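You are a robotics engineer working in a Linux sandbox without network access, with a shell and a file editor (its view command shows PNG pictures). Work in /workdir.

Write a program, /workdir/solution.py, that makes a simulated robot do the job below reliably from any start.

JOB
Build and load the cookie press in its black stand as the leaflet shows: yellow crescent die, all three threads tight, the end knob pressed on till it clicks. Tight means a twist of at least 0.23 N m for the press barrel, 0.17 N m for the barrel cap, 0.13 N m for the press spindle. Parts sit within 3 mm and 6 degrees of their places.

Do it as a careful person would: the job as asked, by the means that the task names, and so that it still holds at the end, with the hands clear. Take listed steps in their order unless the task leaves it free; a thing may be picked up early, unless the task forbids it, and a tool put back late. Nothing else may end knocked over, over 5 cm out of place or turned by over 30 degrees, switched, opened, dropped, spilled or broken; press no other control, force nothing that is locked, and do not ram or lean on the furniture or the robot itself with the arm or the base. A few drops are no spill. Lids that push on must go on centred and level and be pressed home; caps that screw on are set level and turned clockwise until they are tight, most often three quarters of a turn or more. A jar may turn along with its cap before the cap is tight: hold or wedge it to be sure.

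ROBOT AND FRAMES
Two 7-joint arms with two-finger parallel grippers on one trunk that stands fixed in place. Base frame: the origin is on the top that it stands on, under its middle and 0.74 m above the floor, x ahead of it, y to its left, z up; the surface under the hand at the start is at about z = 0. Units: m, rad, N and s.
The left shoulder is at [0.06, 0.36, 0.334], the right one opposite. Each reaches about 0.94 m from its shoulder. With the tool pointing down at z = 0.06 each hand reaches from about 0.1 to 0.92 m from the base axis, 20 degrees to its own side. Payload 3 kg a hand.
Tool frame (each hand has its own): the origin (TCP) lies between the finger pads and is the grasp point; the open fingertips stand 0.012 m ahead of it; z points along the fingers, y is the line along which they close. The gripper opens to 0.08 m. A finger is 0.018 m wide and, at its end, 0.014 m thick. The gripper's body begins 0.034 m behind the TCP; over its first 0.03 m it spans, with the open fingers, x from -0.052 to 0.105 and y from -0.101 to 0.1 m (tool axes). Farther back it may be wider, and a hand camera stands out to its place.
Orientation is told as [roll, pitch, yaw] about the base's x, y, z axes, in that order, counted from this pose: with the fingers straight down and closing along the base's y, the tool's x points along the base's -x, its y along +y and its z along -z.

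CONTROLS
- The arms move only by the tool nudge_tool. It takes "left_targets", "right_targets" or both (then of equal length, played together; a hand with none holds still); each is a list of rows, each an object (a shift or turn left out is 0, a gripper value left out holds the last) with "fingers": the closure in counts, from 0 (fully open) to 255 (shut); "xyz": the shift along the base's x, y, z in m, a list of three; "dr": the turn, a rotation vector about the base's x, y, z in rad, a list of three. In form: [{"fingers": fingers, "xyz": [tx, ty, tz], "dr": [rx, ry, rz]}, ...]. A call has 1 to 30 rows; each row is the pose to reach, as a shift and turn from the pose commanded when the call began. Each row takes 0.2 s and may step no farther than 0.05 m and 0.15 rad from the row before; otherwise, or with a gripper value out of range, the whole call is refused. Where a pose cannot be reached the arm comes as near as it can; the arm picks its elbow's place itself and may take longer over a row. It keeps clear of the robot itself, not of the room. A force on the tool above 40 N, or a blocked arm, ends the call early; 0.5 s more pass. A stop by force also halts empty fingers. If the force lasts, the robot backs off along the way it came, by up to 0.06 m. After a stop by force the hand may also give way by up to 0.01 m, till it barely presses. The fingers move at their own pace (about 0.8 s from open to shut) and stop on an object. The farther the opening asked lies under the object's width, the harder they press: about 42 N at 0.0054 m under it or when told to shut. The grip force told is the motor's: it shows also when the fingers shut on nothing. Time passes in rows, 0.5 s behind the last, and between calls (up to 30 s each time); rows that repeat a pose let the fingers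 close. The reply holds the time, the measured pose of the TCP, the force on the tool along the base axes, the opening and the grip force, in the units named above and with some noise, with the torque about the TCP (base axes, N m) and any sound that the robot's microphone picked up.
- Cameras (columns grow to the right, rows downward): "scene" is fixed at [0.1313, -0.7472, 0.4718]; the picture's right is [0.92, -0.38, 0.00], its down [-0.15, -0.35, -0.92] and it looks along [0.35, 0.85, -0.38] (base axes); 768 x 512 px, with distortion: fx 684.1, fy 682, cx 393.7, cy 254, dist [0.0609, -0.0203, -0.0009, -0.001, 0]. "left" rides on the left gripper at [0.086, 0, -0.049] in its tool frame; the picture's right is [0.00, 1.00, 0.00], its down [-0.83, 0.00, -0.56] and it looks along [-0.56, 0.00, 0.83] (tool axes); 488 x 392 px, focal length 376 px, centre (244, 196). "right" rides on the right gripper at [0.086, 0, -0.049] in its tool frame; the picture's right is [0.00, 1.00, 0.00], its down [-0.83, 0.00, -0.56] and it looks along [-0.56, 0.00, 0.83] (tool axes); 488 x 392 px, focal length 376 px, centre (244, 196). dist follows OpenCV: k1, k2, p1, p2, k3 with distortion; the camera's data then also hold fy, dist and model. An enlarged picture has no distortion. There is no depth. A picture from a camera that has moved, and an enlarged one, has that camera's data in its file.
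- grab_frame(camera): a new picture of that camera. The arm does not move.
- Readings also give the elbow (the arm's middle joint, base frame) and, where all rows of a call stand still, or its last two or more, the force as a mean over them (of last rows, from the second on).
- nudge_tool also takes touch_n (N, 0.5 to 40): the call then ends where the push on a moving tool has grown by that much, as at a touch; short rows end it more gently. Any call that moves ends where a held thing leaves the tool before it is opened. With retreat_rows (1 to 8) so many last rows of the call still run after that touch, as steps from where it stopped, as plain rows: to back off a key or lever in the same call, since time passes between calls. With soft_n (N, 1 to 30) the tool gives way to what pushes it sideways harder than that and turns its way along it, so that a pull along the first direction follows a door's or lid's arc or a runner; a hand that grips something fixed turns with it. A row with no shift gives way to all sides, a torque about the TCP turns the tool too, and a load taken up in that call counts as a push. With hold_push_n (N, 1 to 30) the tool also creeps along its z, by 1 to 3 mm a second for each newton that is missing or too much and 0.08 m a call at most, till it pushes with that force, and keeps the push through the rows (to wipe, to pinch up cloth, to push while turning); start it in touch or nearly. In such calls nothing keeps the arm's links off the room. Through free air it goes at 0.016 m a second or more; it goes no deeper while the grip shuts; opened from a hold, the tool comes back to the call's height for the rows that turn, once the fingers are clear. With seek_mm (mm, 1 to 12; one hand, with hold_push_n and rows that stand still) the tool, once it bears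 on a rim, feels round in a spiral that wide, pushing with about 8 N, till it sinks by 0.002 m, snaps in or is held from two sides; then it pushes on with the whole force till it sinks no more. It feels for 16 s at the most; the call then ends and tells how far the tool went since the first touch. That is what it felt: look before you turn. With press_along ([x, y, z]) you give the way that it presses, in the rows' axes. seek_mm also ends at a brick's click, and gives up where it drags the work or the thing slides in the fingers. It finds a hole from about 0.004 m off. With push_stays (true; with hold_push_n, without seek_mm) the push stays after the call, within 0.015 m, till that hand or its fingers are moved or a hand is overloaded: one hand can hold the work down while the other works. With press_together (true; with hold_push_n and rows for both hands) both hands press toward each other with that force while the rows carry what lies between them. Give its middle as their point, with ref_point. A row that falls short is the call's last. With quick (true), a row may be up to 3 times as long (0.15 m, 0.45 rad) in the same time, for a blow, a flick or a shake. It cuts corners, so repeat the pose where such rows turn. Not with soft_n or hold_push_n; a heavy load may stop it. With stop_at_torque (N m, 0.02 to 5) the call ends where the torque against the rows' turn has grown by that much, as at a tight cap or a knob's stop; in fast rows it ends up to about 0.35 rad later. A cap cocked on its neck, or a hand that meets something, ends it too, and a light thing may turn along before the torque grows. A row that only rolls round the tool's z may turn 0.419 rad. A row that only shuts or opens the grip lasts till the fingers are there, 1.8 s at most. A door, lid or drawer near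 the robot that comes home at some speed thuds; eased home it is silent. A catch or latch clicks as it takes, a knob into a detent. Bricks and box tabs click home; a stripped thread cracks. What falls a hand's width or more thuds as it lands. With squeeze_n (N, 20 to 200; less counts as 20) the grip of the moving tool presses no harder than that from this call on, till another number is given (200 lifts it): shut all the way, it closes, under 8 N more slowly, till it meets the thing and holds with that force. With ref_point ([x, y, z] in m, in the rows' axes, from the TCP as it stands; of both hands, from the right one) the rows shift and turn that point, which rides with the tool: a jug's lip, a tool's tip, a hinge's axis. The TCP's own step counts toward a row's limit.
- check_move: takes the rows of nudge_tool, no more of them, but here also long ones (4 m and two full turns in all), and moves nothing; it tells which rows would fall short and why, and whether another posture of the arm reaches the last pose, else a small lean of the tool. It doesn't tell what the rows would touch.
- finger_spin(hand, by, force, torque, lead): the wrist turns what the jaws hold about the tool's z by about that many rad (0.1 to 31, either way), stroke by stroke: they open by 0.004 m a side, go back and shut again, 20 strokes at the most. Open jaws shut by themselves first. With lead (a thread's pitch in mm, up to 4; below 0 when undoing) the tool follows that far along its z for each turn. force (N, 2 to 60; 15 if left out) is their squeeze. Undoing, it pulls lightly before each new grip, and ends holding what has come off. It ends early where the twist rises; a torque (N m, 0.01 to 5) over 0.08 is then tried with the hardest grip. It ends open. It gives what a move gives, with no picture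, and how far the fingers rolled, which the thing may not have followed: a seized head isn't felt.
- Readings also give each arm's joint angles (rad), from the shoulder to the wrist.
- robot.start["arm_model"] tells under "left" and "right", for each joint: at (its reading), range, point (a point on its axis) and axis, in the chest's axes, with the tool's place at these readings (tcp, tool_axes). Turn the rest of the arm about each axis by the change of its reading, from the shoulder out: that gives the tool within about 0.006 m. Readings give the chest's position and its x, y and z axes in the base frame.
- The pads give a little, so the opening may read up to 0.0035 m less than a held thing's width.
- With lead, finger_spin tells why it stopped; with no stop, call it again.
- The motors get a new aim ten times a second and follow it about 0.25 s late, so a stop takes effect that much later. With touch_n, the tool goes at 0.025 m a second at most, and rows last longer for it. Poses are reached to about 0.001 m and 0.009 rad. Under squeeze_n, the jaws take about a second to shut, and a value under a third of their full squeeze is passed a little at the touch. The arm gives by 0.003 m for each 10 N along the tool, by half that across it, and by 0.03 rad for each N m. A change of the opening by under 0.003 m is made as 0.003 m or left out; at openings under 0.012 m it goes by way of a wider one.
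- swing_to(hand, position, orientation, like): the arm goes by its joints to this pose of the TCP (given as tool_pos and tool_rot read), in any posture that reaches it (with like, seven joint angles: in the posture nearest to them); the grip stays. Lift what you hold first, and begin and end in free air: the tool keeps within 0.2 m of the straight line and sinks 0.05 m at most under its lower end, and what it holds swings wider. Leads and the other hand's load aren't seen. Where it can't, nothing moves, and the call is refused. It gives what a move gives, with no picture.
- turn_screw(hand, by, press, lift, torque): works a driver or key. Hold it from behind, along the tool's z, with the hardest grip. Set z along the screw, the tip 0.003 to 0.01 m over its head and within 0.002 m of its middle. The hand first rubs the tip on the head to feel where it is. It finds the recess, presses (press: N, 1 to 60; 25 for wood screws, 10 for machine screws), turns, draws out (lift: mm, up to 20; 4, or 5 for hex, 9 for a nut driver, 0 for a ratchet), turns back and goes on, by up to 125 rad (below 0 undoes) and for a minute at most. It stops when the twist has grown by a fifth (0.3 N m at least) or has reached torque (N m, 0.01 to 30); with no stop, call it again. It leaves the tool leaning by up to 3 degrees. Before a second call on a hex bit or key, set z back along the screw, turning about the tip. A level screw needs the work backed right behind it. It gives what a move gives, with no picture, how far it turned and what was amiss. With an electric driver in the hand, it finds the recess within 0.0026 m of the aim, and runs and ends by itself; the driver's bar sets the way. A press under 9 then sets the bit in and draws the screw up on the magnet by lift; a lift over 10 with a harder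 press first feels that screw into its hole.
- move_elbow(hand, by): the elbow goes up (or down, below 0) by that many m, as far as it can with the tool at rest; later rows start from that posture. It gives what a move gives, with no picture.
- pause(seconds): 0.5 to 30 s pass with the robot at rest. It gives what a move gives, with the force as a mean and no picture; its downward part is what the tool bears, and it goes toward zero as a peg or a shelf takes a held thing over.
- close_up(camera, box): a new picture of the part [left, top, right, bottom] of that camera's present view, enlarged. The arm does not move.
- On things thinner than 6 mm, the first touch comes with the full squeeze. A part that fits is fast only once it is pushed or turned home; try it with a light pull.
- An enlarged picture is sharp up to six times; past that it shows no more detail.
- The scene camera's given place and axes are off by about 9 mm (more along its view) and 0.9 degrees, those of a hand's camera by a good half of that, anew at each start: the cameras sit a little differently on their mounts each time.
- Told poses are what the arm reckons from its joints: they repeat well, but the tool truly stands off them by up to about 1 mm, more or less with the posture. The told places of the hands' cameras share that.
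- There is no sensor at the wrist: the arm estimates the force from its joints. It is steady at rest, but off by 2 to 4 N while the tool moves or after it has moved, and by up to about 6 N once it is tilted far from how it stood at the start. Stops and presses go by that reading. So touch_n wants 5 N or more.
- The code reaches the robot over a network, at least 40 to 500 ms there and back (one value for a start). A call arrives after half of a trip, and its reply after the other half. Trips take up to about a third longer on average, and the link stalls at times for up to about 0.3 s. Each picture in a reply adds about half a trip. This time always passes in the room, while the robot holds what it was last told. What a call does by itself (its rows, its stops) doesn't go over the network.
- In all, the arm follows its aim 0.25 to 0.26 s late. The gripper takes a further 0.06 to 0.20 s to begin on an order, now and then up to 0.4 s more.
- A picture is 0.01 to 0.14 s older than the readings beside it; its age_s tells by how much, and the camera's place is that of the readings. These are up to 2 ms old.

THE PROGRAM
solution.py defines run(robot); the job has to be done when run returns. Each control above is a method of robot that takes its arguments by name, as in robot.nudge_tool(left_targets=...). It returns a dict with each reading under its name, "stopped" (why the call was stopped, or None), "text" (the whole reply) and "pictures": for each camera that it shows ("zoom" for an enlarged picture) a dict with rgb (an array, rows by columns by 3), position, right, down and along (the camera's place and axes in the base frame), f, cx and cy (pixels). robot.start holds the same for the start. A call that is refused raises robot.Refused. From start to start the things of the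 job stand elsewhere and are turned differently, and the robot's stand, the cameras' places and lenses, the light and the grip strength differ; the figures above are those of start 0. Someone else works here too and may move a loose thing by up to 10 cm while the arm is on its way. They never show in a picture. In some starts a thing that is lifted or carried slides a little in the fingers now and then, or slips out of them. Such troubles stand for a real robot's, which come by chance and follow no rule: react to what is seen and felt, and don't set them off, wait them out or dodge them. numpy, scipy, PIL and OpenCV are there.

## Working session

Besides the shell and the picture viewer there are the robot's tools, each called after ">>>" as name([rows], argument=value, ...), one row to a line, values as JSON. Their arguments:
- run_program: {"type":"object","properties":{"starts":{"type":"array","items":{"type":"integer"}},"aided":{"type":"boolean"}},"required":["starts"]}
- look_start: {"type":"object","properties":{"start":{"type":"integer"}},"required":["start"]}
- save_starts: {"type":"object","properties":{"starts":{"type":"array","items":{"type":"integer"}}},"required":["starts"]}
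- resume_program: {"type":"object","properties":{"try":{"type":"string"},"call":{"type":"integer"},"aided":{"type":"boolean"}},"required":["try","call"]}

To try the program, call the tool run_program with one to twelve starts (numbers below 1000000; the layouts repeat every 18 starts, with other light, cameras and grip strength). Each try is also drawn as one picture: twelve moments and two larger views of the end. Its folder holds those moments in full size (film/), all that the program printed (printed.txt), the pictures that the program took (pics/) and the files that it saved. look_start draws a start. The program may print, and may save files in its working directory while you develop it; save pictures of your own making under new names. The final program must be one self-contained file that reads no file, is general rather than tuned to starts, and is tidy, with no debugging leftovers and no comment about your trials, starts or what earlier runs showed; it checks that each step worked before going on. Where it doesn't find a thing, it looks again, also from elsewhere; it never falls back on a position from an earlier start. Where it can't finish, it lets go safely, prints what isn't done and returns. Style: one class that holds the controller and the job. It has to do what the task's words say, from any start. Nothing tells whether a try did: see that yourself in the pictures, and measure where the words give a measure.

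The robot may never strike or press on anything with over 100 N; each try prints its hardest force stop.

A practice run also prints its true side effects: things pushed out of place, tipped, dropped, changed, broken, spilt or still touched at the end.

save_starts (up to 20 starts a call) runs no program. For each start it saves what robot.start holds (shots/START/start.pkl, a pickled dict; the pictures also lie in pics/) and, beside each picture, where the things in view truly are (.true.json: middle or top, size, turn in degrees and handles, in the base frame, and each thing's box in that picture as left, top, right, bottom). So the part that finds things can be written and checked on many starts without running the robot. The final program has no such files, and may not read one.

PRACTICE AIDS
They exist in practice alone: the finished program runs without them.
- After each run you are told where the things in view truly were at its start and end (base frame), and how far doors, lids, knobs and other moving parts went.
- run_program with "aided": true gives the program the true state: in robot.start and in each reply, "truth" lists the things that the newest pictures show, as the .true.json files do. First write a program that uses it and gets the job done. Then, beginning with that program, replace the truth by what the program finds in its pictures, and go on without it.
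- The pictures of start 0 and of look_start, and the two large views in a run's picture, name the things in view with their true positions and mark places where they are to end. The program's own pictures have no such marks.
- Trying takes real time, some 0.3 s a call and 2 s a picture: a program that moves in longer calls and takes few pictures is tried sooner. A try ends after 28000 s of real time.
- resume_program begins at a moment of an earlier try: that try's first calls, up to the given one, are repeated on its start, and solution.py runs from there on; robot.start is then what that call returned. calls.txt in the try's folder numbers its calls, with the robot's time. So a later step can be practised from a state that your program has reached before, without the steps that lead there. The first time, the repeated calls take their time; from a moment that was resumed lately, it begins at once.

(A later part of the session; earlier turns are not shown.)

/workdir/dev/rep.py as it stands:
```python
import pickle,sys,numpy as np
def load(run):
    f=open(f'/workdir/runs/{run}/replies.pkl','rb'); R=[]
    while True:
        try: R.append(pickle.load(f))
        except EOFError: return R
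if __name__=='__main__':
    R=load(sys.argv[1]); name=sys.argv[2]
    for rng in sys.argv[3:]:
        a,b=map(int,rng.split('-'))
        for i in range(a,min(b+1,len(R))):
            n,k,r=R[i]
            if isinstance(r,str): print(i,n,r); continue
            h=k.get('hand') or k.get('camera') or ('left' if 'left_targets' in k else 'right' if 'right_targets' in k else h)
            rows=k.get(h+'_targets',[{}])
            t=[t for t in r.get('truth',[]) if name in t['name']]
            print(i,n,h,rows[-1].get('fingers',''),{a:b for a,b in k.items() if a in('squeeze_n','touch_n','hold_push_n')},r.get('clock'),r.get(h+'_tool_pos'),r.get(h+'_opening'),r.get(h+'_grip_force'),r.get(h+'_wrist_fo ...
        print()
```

```bash
cd /workdir; grep -v "no way" runs/023_start1/log.txt | cut -c1-210 | sed -n 12,60p
```

```text
 145  235 study die mid [0.2446 0.1731 0.018 ] t0.0 y-117.1 true [0.245, 0.173, 0.018] t0 y-92.0 share 0.83 
 147  240 approach right tool [0.2454 0.1740 0.0254 t10.0 y-132.1] grip [-0.4 0.0 9.5 | 9.9 0.0 164.8] direct True 
 158  253 pick open 0.0430 force 33.1 grip [0.0 0.0 9.8 | 9.9 0.0 164.8] 
 163  258 check_grip [0.6 -0.0 9.5 | 4.5 -0.0 165.0] mid [ 0.3299 -0.0201  0.0406] true [0.33, -0.02, 0.04] t1 y-95.0 share 0.70 
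 165  261 glide right goal [0.3311 -0.0191 0.0402 t4.5 y-135.0] at [0.3308 -0.0193 0.0398 t4.3 y-135.0]  F[0.3, 2.1, 1.0] 
 175  276 study die mid [ 0.3315 -0.019   0.0106] t3.2 y-120.1 true [0.331, -0.019, 0.011] t0 y-94.0 share 0.79 
 184  298 study barrel mid [0.38   0.3654 0.0252] t92.8 y82.4 true [0.38, 0.365, 0.025] t93 y-135.0 share 0.39 
 189  313 approach left tool [0.4069 0.3563 0.0319 t32.5 y-4.1] grip [-71.9 0.0 22.2 | 56.4 0.0 106.0] direct False 
 195  319 glide left goal [0.4075 0.3556 0.0316 t32.5 y-4.0] at [0.4079 0.3534 0.0345 t32.4 y-4.0] touch F[0.3, 0.7, -2.1] 
   !!! Trying again: the fingers did not get round the barrel
 205  340 study barrel mid [0.3801 0.3651 0.0253] t92.8 y85.1 true [0.38, 0.365, 0.025] t93 y-135.0 share 0.39 
 206  345 approach right tool [0.4086 0.3559 0.0316 t37.2 y-178.8] grip [68.6 0.0 34.5 | -53.8 0.0 -7.2] direct False 
 213  353 glide right goal [0.4088 0.3566 0.0313 t37.7 y-177.9] at [0.4100 0.3550 0.0339 t37.6 y-177.9] touch F[-1.7, 1.8, 0.5] 
   !!! Trying again: the fingers did not get round the barrel
 223  374 study barrel mid [0.3801 0.3653 0.0253] t93.2 y86.1 true [0.38, 0.365, 0.025] t93 y-135.0 share 0.39 
 224  379 approach left tool [0.4102 0.3565 0.0307 t43.8 y7.7] grip [-63.2 0.0 46.0 | 49.6 0.0 175.1] direct False 
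          last look: shift [ 1.3 -0.4 -0.2] share 0.54
 229  384 glide left goal [0.4108 0.3563 0.0306 t43.5 y7.8] at [0.4141 0.3525 0.0357 t43.8 y7.7] touch F[2.0, 0.7, -0.8] 
   !!! Trying again: the fingers did not get round the barrel
 239  405 study barrel mid [0.38   0.3653 0.0254] t92.9 y118.4 true [0.38, 0.365, 0.025] t93 y-135.0 share 0.40 
 244  420 shove done 
 254  439 study barrel mid [0.4056 0.368  0.0253] t92.3 y115.8 true [0.405, 0.37, 0.025] t93 y-100.0 share 0.30 
 256  449 approach left tool [0.4389 0.3641 0.0299 t53.9 y-166.1] grip [46.9 -0.0 65.4 | -36.8 0.0 14.2] direct False 
          last look: shift [-0.6  0.6 -0. ] share 0.36
          last look: shift [ 0.4  0.1 -0. ] share 0.44
 267  462 pick open 0.0455 force 32.5 grip [46.6 0.0 65.1 | -36.9 0.0 13.7] 
 268  464 call heard: thud / stopped (left hand): the held thing left the tool; the commanded pose is now the measured one 
   !!! Trying again: the left arm was stopped on its way: stopped (left hand): the held thing left the tool; the commanded pose is now the measured one
 296  500 map_table 12 views; missing []; leaflets ['[0.4840 -0.0200 0.0000 t0.0 y-7.0]', '[0.5400 0.6700 0.0000 t0.0 y0.0]'] (9s)
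 303  519 study barrel mid [0.4819 0.249  0.0259] t92.5 y121.3 true [0.481, 0.249, 0.025] t93 y-58.0 share 0.35 
 307  533 approach left tool [0.5081 0.2649 0.0300 t42.5 y-148.7] grip [55.9 -0.0 53.9 | -43.9 0.0 -90.0] direct False 
          last look: shift [-0.7  0.9  0. ] share 0.44
 316  544 pick open 0.0450 force 33.0 grip [56.0 0.0 54.6 | -43.9 0.0 -90.0] 
 317  546 glide left goal [0.5659 0.3010 0.1036 t42.6 y-149.1] at [0.5644 0.2999 0.1021 t42.6 y-149.1] ft hand): the arm was blocked (hand on something outside); the command F[-0.8, 1.0, 1.0] 
 318  548 glide left goal [0.5877 0.3137 0.1316 t42.6 y-149.1] at [0.5639 0.2999 0.1028 t42.8 y-149.0] ft hand): the arm was blocked (hand on something outside); the command F[1.7, 0.1, 0.3] 
 319  549 glide left goal [0.5873 0.3137 0.1321 t42.8 y-149.0] at [0.5628 0.3002 0.1036 t43.0 y-149.0] ft hand): the arm was blocked (hand on something outside); the command F[2.3, 0.4, 2.1] 
 320  550 glide left goal [0.5863 0.3140 0.1329 t43.0 y-149.0] at [0.5617 0.3000 0.1048 t43.3 y-148.9] ft hand): the arm was blocked (hand on something outside); the command F[1.4, 1.1, 1.0] 
 321  552 glide left goal [0.5854 0.3138 0.1339 t43.3 y-148.9] at [0.5606 0.3003 0.1058 t43.6 y-149.0] ft hand): the arm was blocked (hand on something outside); the command F[3.1, 1.2, 1.3] 
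 322  553 glide left goal [0.5845 0.3141 0.1348 t43.6 y-149.0] at [0.5601 0.3001 0.1064 t43.8 y-148.9] ft hand): the arm was blocked (hand on something outside); the command F[2.1, 1.1, 2.5] 
 323  554 glide left goal [0.5841 0.3139 0.1353 t43.8 y-148.9] at [0.5593 0.3002 0.1072 t44.0 y-148.9] ft hand): the arm was blocked (hand on something outside); the command F[1.2, 1.6, 2.8] 
 324  555 glide left goal [0.5835 0.3139 0.1360 t44.0 y-148.9] at [0.5584 0.3003 0.1081 t44.2 y-148.8] ft hand): the arm was blocked (hand on something outside); the command F[0.4, 0.2, 1.8] 
 325  557 glide left goal [0.5827 0.3140 0.1368 t44.2 y-148.8] at [0.5573 0.3000 0.1096 t44.6 y-148.7] ft hand): the arm was blocked (hand on something outside); the command F[1.3, 0.6, 1.6] 
 326  558 glide left goal [0.5818 0.3138 0.1381 t44.6 y-148.7] at [0.5564 0.3002 0.1102 t44.8 y-148.6] ft hand): the arm was blocked (hand on something outside); the command F[3.0, -0.4, 2.2] 
 327  560 glide left goal [0.5810 0.3140 0.1386 t44.8 y-148.6] at [0.5437 0.2996 0.1110 t45.0 y-148.6] ft hand): the arm was blocked (hand on something outside); the command F[0.5, 0.8, 0.9] 
 328  562 glide left goal [0.5684 0.3133 0.1393 t45.0 y-148.6] at [0.5544 0.3061 0.1251 t45.4 y-148.5] ft hand): the arm was blocked (hand on something outside); the command F[-0.4, 0.1, 2.1] 
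 329  563 glide left goal [0.5794 0.3198 0.1532 t45.4 y-148.5] at [0.5538 0.3061 0.1257 t45.5 y-148.4] ft hand): the arm was blocked (hand on something outside); the command F[-0.8, 1.0, 2.7] 
 330  564 glide left goal [0.5789 0.3198 0.1537 t45.5 y-148.4] at [0.5532 0.3061 0.1264 t45.8 y-148.3] ft hand): the arm was blocked (hand on something outside); the command F[0.4, 0.8, 2.7] 
 331  565 glide left goal [0.5784 0.3198 0.1543 t45.8 y-148.3] at [0.5526 0.3062 0.1273 t45.8 y-148.3] ft hand): the arm was blocked (hand on something outside); the command F[1.9, 1.1, 2.3] 
 332  567 glide left goal [0.5779 0.3198 0.1552 t45.8 y-148.3] at [0.5516 0.3064 0.1283 t46.2 y-148.2] ft hand): the arm was blocked (hand on something outside); the command F[1.6, 1.3, 1.5] 
```

View /workdir/runs/023_start1/film.png

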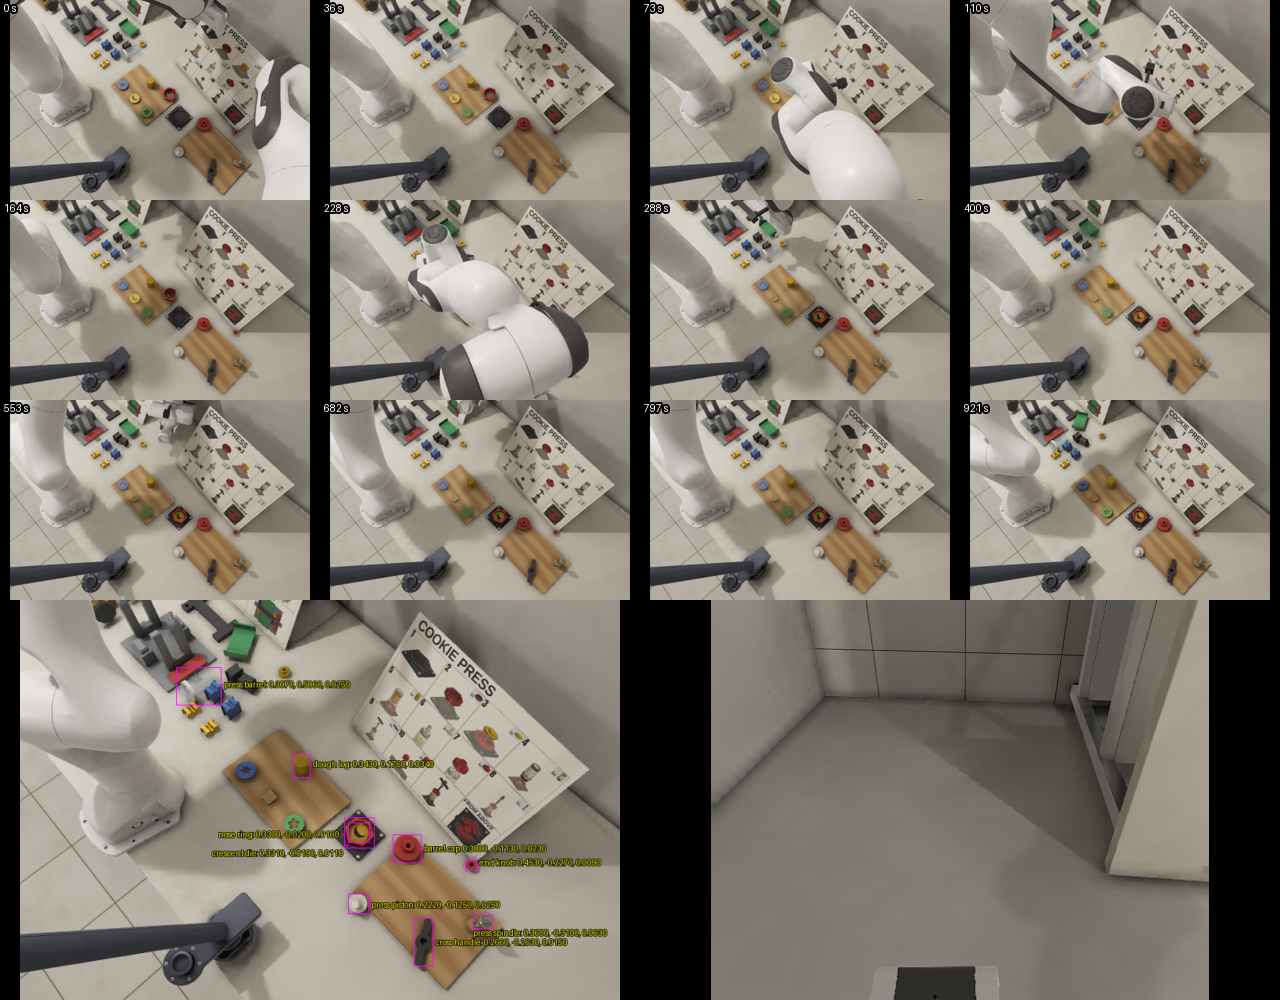

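```bash
cd /workdir; grep -v "no way" runs/023_start1/log.txt | grep -v "was blocked" | cut -c1-210 | tail -12;  python3 dev/rep.py 023_start1 "press barrel" 600-620 | cut -c1-220 | tail -12; echo; grep -v "no way" runs/023_start5/log.txt | cut -c1-210 | sed -n 3,30p
```

```text
 307  533 approach left tool [0.5081 0.2649 0.0300 t42.5 y-148.7] grip [55.9 -0.0 53.9 | -43.9 0.0 -90.0] direct False 
          last look: shift [-0.7  0.9  0. ] share 0.44
 316  544 pick open 0.0450 force 33.0 grip [56.0 0.0 54.6 | -43.9 0.0 -90.0] 
   !!! Trying again: there is no room to put the barrel down
   !!! Trying again: there is no room to put the barrel down
   !!! Trying again: there is no room to put the barrel down
   !!! Trying again: there is no room to put the barrel down
   !!! Trying again: there is no room to put the barrel down
   !!! Trying again: there is no room to put the barrel down
   !!! Trying again: there is no room to put the barrel down
   !!! Not done: barrel, dough, piston, cap, spindle, handle, knob (the barrel could not be fitted)
 611  915 call the left wrist leant on something, up to 5 N / heard: thud / hardest press of base, trunk or arm so far: 283 N / stops so far: 283 
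604 nudge_tool left  {} 906.3 [0.4655, 0.3597, 0.5366] 0.0442 30.9 [3.3, -0.1, 2.8] stopped in row 2 (left hand): the arm was blocked (hand on something o [([0.443, 0.352, 0.547], 130)]
605 nudge_tool left  {} 907.4 [0.4655, 0.3597, 0.5366] 0.0442 30.3 [2.8, 0.3, 3.0] stopped in row 2 (left hand): the arm was blocked (hand on something o [([0.443, 0.352, 0.547], 130)]
606 nudge_tool left  {} 908.6 [0.4655, 0.3597, 0.5366] 0.0442 30.4 [2.6, -0.3, 2.5] stopped in row 2 (left hand): the arm was blocked (hand on something o [([0.443, 0.352, 0.547], 130)]
607 nudge_tool left  {} 909.7 [0.4655, 0.3597, 0.5366] 0.0442 29.8 [2.6, -0.4, 2.6] stopped in row 2 (left hand): the arm was blocked (hand on something o [([0.443, 0.352, 0.547], 130)]
608 nudge_tool left  {} 910.9 [0.4655, 0.3597, 0.5366] 0.0442 30.3 [3.5, -0.6, 2.7] stopped in row 2 (left hand): the arm was blocked (hand on something o [([0.443, 0.352, 0.547], 130)]
609 pause left  {} 912.2 [0.4655, 0.3597, 0.5366] 0.0442 30.5 [3.6, -0.5, 2.8]  [([0.443, 0.352, 0.547], 130)]
610 nudge_tool left  {'touch_n': 6} 913.6 [0.4653, 0.3597, 0.5271] 0.0442 30.4 [2.8, 1.4, 5.4] stopped in row 1 (left hand): the arm was blocked; the commanded pose  [([0.443, 0.353, 0.537], 130)]
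611 nudge_tool left 64 {} 915.3 [0.4653, 0.3597, 0.5271] 0.0602 0.0 [2.7, 1.5, 6.0]  [([0.314, 0.516, 0.034], 105)]
612 nudge_tool left  {} 917.8 [0.4668, 0.3612, 0.5284] 0.0602 0.2 [2.2, -0.1, 5.1] stopped in row 2 (left hand): the arm was blocked (hand on something o [([0.307, 0.506, 0.025], 93)]
613 nudge_tool left  {} 918.8 [0.4666, 0.3621, 0.529] 0.0602 0.0 [1.9, 0.1, 4.7] stopped in row 2 (left hand): the arm was blocked (hand on something o [([0.307, 0.506, 0.025], 93)]
614 swing_to right  {} 920.7 [0.3424, -0.8182, 0.4342] 0.0 24.9 [-0.3, 0.1, 1.6]  [([0.307, 0.506, 0.025], 93)]


  80  135 calibrate left None 
  93  160 calibrate right [0.3301 0.0810 0.0000 t0.0 y0.0] 
 129  217 calibrate left [0.3299 0.0805 0.0000 t0.0 y-0.0] 
 142  244 calibrate right [0.3298 0.0810 0.0000 t0.0 y0.0] 
 142  244 map_table 12 views; missing []; leaflets ['[0.5000 0.0580 0.0000 t0.0 y8.0]', '[0.5400 0.7720 0.0000 t0.0 y0.0]'] (10s)
 148  269 study ring mid [0.4073 0.253  0.0179] t166.0 y-145.6 true [0.407, 0.252, 0.018] t15 y94.0 share 0.66 
 150  275 approach right tool [0.4056 0.2529 0.0209 t6.0 y-176.5] grip [-4.8 0.0 -6.2 | 19.6 -0.0 148.4] direct False 
 162  292 pick open 0.0561 force 27.4 grip [-4.6 0.0 -5.3 | 19.3 0.0 148.6] 
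 166  298 check_grip [-4.6 -0.0 -5.6 | 20.4 -0.0 148.4] mid [ 0.2922 -0.0437  0.0809] true [0.292, -0.044, 0.08] t80 y150.0 share 0.89 
 168  302 glide right goal [0.2934 -0.0416 0.0374 t60.3 y-120.0] at [0.2933 -0.0416 0.0447 t60.2 y-119.6] touch F[-1.1, -0.4, 0.0] 
 170  307 put_down done 
 180  331 study ring unknown true [0.307, -0.046, 0.036] t90 y161.0 share 0.21 
 208  378 map_table 12 views; missing []; leaflets ['[0.5000 0.0580 0.0000 t0.0 y8.0]', '[0.5400 0.7720 0.0000 t0.0 y0.0]'] (10s)
 214  398 study ring unknown true [0.307, -0.046, 0.036] t90 y161.0 share 0.21 
 222  418 study ring unknown true [0.307, -0.046, 0.036] t90 y161.0 share 0.30 
 248  459 map_table 12 views; missing []; leaflets ['[0.5000 0.0580 0.0000 t0.0 y8.0]', '[0.5400 0.7720 0.0000 t0.0 y0.0]'] (10s)
 254  480 study ring unknown true [0.307, -0.046, 0.036] t90 y161.0 share 0.20 
 262  499 study ring unknown true [0.307, -0.046, 0.036] t90 y161.0 share 0.29 
 288  540 map_table 12 views; missing []; leaflets ['[0.5000 0.0580 0.0000 t0.0 y8.0]', '[0.5400 0.7720 0.0000 t0.0 y0.0]'] (9s)
 294  560 study ring unknown true [0.307, -0.046, 0.036] t90 y161.0 share 0.23 
   !!! Not done: ring, die, barrel, dough, piston, cap, spindle, handle, knob (the ring was not found)
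```

```bash
cd /workdir; grep -v "no way" runs/023_start10/log.txt | cut -c1-200 | grep -E -B3 -A1 "!!!|shove|knob" | cut -c1-200 | grep -v "^--" | head -90; grep -E "knob|!!!|last look" runs/023_start11/log.txt | cut -c1-200
```

```text
  67  108 study ring mid [0.2928 0.1798 0.0178] t0.0 y1.0 true [0.293, 0.18, 0.018] t0 y-179.0 share 0.70 
  69  113 approach right tool [0.2928 0.1798 0.0289 t0.0 y91.0] grip [-0.0 0.0 21.0 | 0.0 0.0 -90.0] direct True 
  77  122 glide right goal [0.2934 0.1795 0.0889 t0.5 y91.2] at [0.2931 0.1798 0.0580 t0.5 y91.3] ght hand): the held thing left the tool; the commanded pose is now the F[-0.1, 0.9, -0.8] 
   !!! Trying again: the ring did not come up with the hand
  98  151 map_table 8 views; missing []; leaflets ['[0.3560 0.0280 0.0000 t0.0 y-4.0]', '[0.4340 0.7200 0.0000 t0.0 y0.0]'] (8s)
 132  214 study ring mid [0.2294 0.03   0.0157] t0.9 y-30.3 true [0.229, 0.03, 0.016] t0 y150.0 share 0.60 
 138  227 study die mid [0.1791 0.2141 0.0179] t0.0 y57.0 true [0.179, 0.214, 0.018] t0 y-85.0 share 0.81 
 141  235 approach right tool [0.1797 0.2130 0.0253 t10.0 y117.0] grip [-0.4 0.0 9.5 | 9.9 0.0 -119.6] direct True 
   !!! Trying again: the right hand did not get to its place: it fell short
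 153  252 study die mid [0.1793 0.2139 0.018 ] t0.0 y42.7 true [0.179, 0.214, 0.018] t0 y-85.0 share 0.72 
 305  588 study piston mid [ 0.245  -0.2167  0.0272] t0.0 y-0.0 true [0.245, -0.217, 0.028] t0 y119.0 share 0.79 
 307  595 approach left tool [0.2450 -0.2167 0.0467 t0.0 y-45.0] grip [0.0 -0.0 39.0 | 0.0 0.0 135.0] direct True 
 316  605 glide left goal [0.2438 -0.2167 0.1074 t0.3 y-45.4] at [0.2436 -0.2166 0.1006 t0.3 y-45.4] ft hand): the held thing left the tool; the commanded pose is now the  F[0.9, -0.8, -0.4] 
   !!! Trying again: the piston did not come up with the hand
 346  646 map_table 12 views; missing []; leaflets ['[0.3560 0.0280 0.0000 t0.0 y-4.0]', '[0.4340 0.7200 0.0000 t0.0 y0.0]'] (8s)
 462 1082 study spindle mid [0.2303 0.0307 0.1588] t0.1 y-30.0 true [0.23, 0.03, 0.16] t0 y-150.0 share 0.60 
 468 1096 study handle mid [ 0.3051 -0.2932  0.0115] t27.6 y92.5 true [0.305, -0.293, 0.012] t27 y92.0 share 0.54 
 468 1096 approach none 
 473 1110 shove done 
 479 1119 study handle unknown true [0.312, -0.3, 0.011] t19 y84.0 share 0.18 
 515 1179 study handle mid [ 0.3116 -0.2994  0.0105] t19.3 y84.0 true [0.312, -0.3, 0.011] t19 y84.0 share 0.55 
 518 1188 approach left tool [0.3147 -0.2993 0.0195 t19.3 y84.0] grip [-0.0 -0.0 16.5 | -0.0 0.0 180.0] direct True 
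 525 1194 glide left goal [0.3149 -0.2994 0.0195 t19.2 y84.1] at [0.3163 -0.2991 0.0235 t19.3 y84.0] touch F[0.7, -0.5, 0.9] 
   !!! Trying again: the fingers did not get round the handle
 532 1208 study handle mid [ 0.3117 -0.2996  0.0105] t19.1 y84.0 true [0.312, -0.3, 0.011] t19 y84.0 share 0.56 
 533 1217 approach left tool [0.3148 -0.2994 0.0195 t19.1 y-96.0] grip [0.0 -0.0 16.5 | -0.0 0.0 0.0] direct True 
 539 1223 glide left goal [0.3146 -0.2994 0.0196 t19.1 y-96.0] at [0.3162 -0.2995 0.0236 t19.2 y-96.1] touch F[0.2, -1.1, 0.1] 
   !!! Trying again: the fingers did not get round the handle
 546 1234 study handle mid [ 0.3118 -0.2994  0.0108] t19.2 y84.0 true [0.312, -0.3, 0.011] t19 y84.0 share 0.54 
 551 1247 shove done 
 557 1256 study handle unknown true [0.328, -0.312, 0.007] t0 y71.0 share 0.22 
 584 1302 study handle mid [ 0.3279 -0.3122  0.0067] t0.0 y-109.1 true [0.328, -0.312, 0.007] t0 y71.0 share 0.55 
 586 1309 approach left tool [0.3279 -0.3122 0.0137 t0.0 y70.9] grip [0.0 0.0 14.0 | 0.0 0.0 0.0] direct True 
 594 1316 glide left goal [0.3282 -0.3122 0.0137 t0.1 y70.8] at [0.3288 -0.3122 0.0200 t0.2 y70.9] touch F[-0.3, -1.5, -1.2] 
   !!! Trying again: the fingers did not get round the handle
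 601 1330 study handle mid [ 0.3277 -0.3122  0.0067] t0.0 y-109.2 true [0.328, -0.312, 0.007] t0 y71.0 share 0.58 
 602 1333 approach left tool [0.3277 -0.3122 0.0137 t0.0 y-109.2] grip [0.0 -0.0 14.0 | 0.0 0.0 180.0] direct True 
 609 1339 glide left goal [0.3280 -0.3123 0.0137 t0.1 y-109.2] at [0.3285 -0.3125 0.0202 t0.3 y-109.2] touch F[0.9, -0.7, 0.4] 
   !!! Trying again: the fingers did not get round the handle
 616 1351 study handle mid [ 0.3278 -0.3123  0.0065] t0.0 y-109.2 true [0.328, -0.312, 0.007] t0 y71.0 share 0.58 
 619 1361 approach left tool [0.3288 -0.3092 0.0154 t20.0 y-109.2] grip [-2.4 0.0 16.1 | 19.6 0.0 180.0] direct True 
 625 1367 glide left goal [0.3288 -0.3093 0.0154 t19.9 y-109.2] at [0.3294 -0.3071 0.0226 t20.2 y-109.2] touch F[-0.8, -0.2, 0.7] 
   !!! Trying again: the fingers did not get round the handle
 633 1380 study handle mid [ 0.3279 -0.3122  0.0069] t0.0 y-109.2 true [0.328, -0.312, 0.007] t0 y71.0 share 0.54 
 638 1392 shove done 
 644 1402 study handle unknown true [0.333, -0.319, 0.007] t0 y59.0 share 0.17 
 680 1459 study handle mid [ 0.3328 -0.3186  0.0065] t0.0 y-121.2 true [0.333, -0.319, 0.007] t0 y59.0 share 0.58 
 682 1467 approach left tool [0.3328 -0.3186 0.0135 t0.0 y58.8] grip [0.0 0.0 14.0 | 0.0 0.0 -0.0] direct True 
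 687 1471 glide left goal [0.3331 -0.3188 0.0135 t0.1 y58.7] at [0.3329 -0.3196 0.0203 t0.1 y58.7] touch F[1.0, -1.3, 1.3] 
   !!! Trying again: the fingers did not get round the handle
 694 1485 study handle mid [ 0.3327 -0.3186  0.0066] t0.0 y-121.2 true [0.333, -0.319, 0.007] t0 y59.0 share 0.58 
 709 1510 check_grip [-2.3 0.0 17.9 | 19.8 0.0 -179.7] mid [0.2295 0.0305 0.2342] true [0.23, 0.03, 0.234] t0 y-35.0 share 0.38 
 711 1516 glide left goal [0.2333 0.0283 0.2046 t20.2 y150.3] at [0.2342 0.0275 0.2079 t20.3 y149.9] touch F[-0.3, -0.6, 2.3] 
 718 1527 study handle mid [0.2304 0.0305 0.1974] t0.9 y141.8 true [0.23, 0.03, 0.198] t0 y-38.0 share 0.55 
 723 1538 study knob unknown true [0.073, -0.161, 0.01] t88 y88.0 share 0.00 
 751 1571 map_table 12 views; missing []; leaflets ['[0.3560 0.0280 0.0000 t0.0 y-4.0]', '[0.4340 0.7200 0.0000 t0.0 y0.0]'] (5s)
 751 1571 study knob unknown true [0.073, -0.161, 0.01] t88 y88.0 share 0.41 
 755 1581 study knob unknown true [0.073, -0.161, 0.01] t88 y88.0 share 0.39 
 775 1610 map_table 8 views; missing []; leaflets ['[0.3560 0.0280 0.0000 t0.0 y-4.0]', '[0.4340 0.7200 0.0000 t0.0 y0.0]'] (4s)
 779 1622 study knob unknown true [0.073, -0.161, 0.01] t88 y88.0 share 0.00 
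 785 1630 study knob unknown true [0.073, -0.161, 0.01] t88 y88.0 share 0.36 
 811 1662 map_table 12 views; missing []; leaflets ['[0.3560 0.0280 0.0000 t0.0 y-4.0]', '[0.4340 0.7200 0.0000 t0.0 y0.0]'] (5s)
 811 1662 study knob unknown true [0.073, -0.161, 0.01] t88 y88.0 share 0.40 
   !!! Not done: knob (the knob was not found)
          last look: shift [-0.  -0.3  0. ] share 0.43
          last look: shift [ 0.1  0.3 -0.1] share 0.43
          last look: shift [ 1.9 -0.4  0.2] share 0.71
 468 1025 study knob mid [ 0.2358 -0.3348  0.0088] t179.2 y-14.3 true [0.236, -0.335, 0.009] t180 y-119.0 share 0.77 
 496 1069 study knob unknown true [0.282, -0.11, 0.018] t88 y37.0 share 0.38 
 532 1126 study knob mid [ 0.2826 -0.1106  0.0177] t87.8 y-149.6 true [0.282, -0.11, 0.018] t88 y37.0 share 0.65 
 561 1183 study knob mid [ 0.3081 -0.1567  0.0177] t87.4 y-150.0 true [0.308, -0.156, 0.018] t88 y35.0 share 0.69 
          last look: shift [ 0.2  0.1 -0. ] share 0.08
   !!! Trying again: the knob is no longer where it was
 571 1206 study knob unknown true [0.27, -0.246, 0.017] t180 y-102.0 share 0.06 
 605 1259 study knob mid [ 0.2694 -0.2463  0.0168] t179.4 y28.8 true [0.27, -0.246, 0.017] t180 y-102.0 share 0.72 
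          last look: shift [-0.1  0.2  0. ] share 0.22
   !!! Trying again: the knob is no longer where it was
 617 1276 study knob mid [ 0.2698 -0.2461  0.017 ] t178.9 y43.1 true [0.27, -0.246, 0.017] t180 y-102.0 share 0.70 
 644 1324 study knob unknown true [0.295, -0.113, 0.018] t88 y30.0 share 0.38 
 679 1378 study knob mid [ 0.2954 -0.1136  0.0175] t88.1 y-150.8 true [0.295, -0.113, 0.018] t88 y30.0 share 0.64 
 706 1433 study knob mid [ 0.244  -0.1406  0.0178] t89.1 y-148.8 true [0.244, -0.14, 0.018] t88 y30.0 share 0.64 
 734 1501 study knob mid [ 0.2951 -0.1721  0.0174] t87.8 y-151.9 true [0.295, -0.172, 0.018] t88 y30.0 share 0.69 
 765 1558 study knob mid [0.2804 0.0304 0.2131] t3.4 y-178.7 true [0.28, 0.031, 0.214] t0 y47.0 share 0.56 
```

```bash
cd /workdir; ls; wc -l dev/src/*
```

```text
dev
m.png
m0.png
m1.png
m2.png
pics
runs
shots
solution.py
start0
   24 dev/src/00_head.py
   57 dev/src/05_const.py
  205 dev/src/10_geom.py
  231 dev/src/20_motion.py
   82 dev/src/30_vision.py
   76 dev/src/35_fit.py
  158 dev/src/40_map.py
   94 dev/src/50_look.py
  241 dev/src/60_grasp.py
  137 dev/src/70_job.py
 1305 total
```

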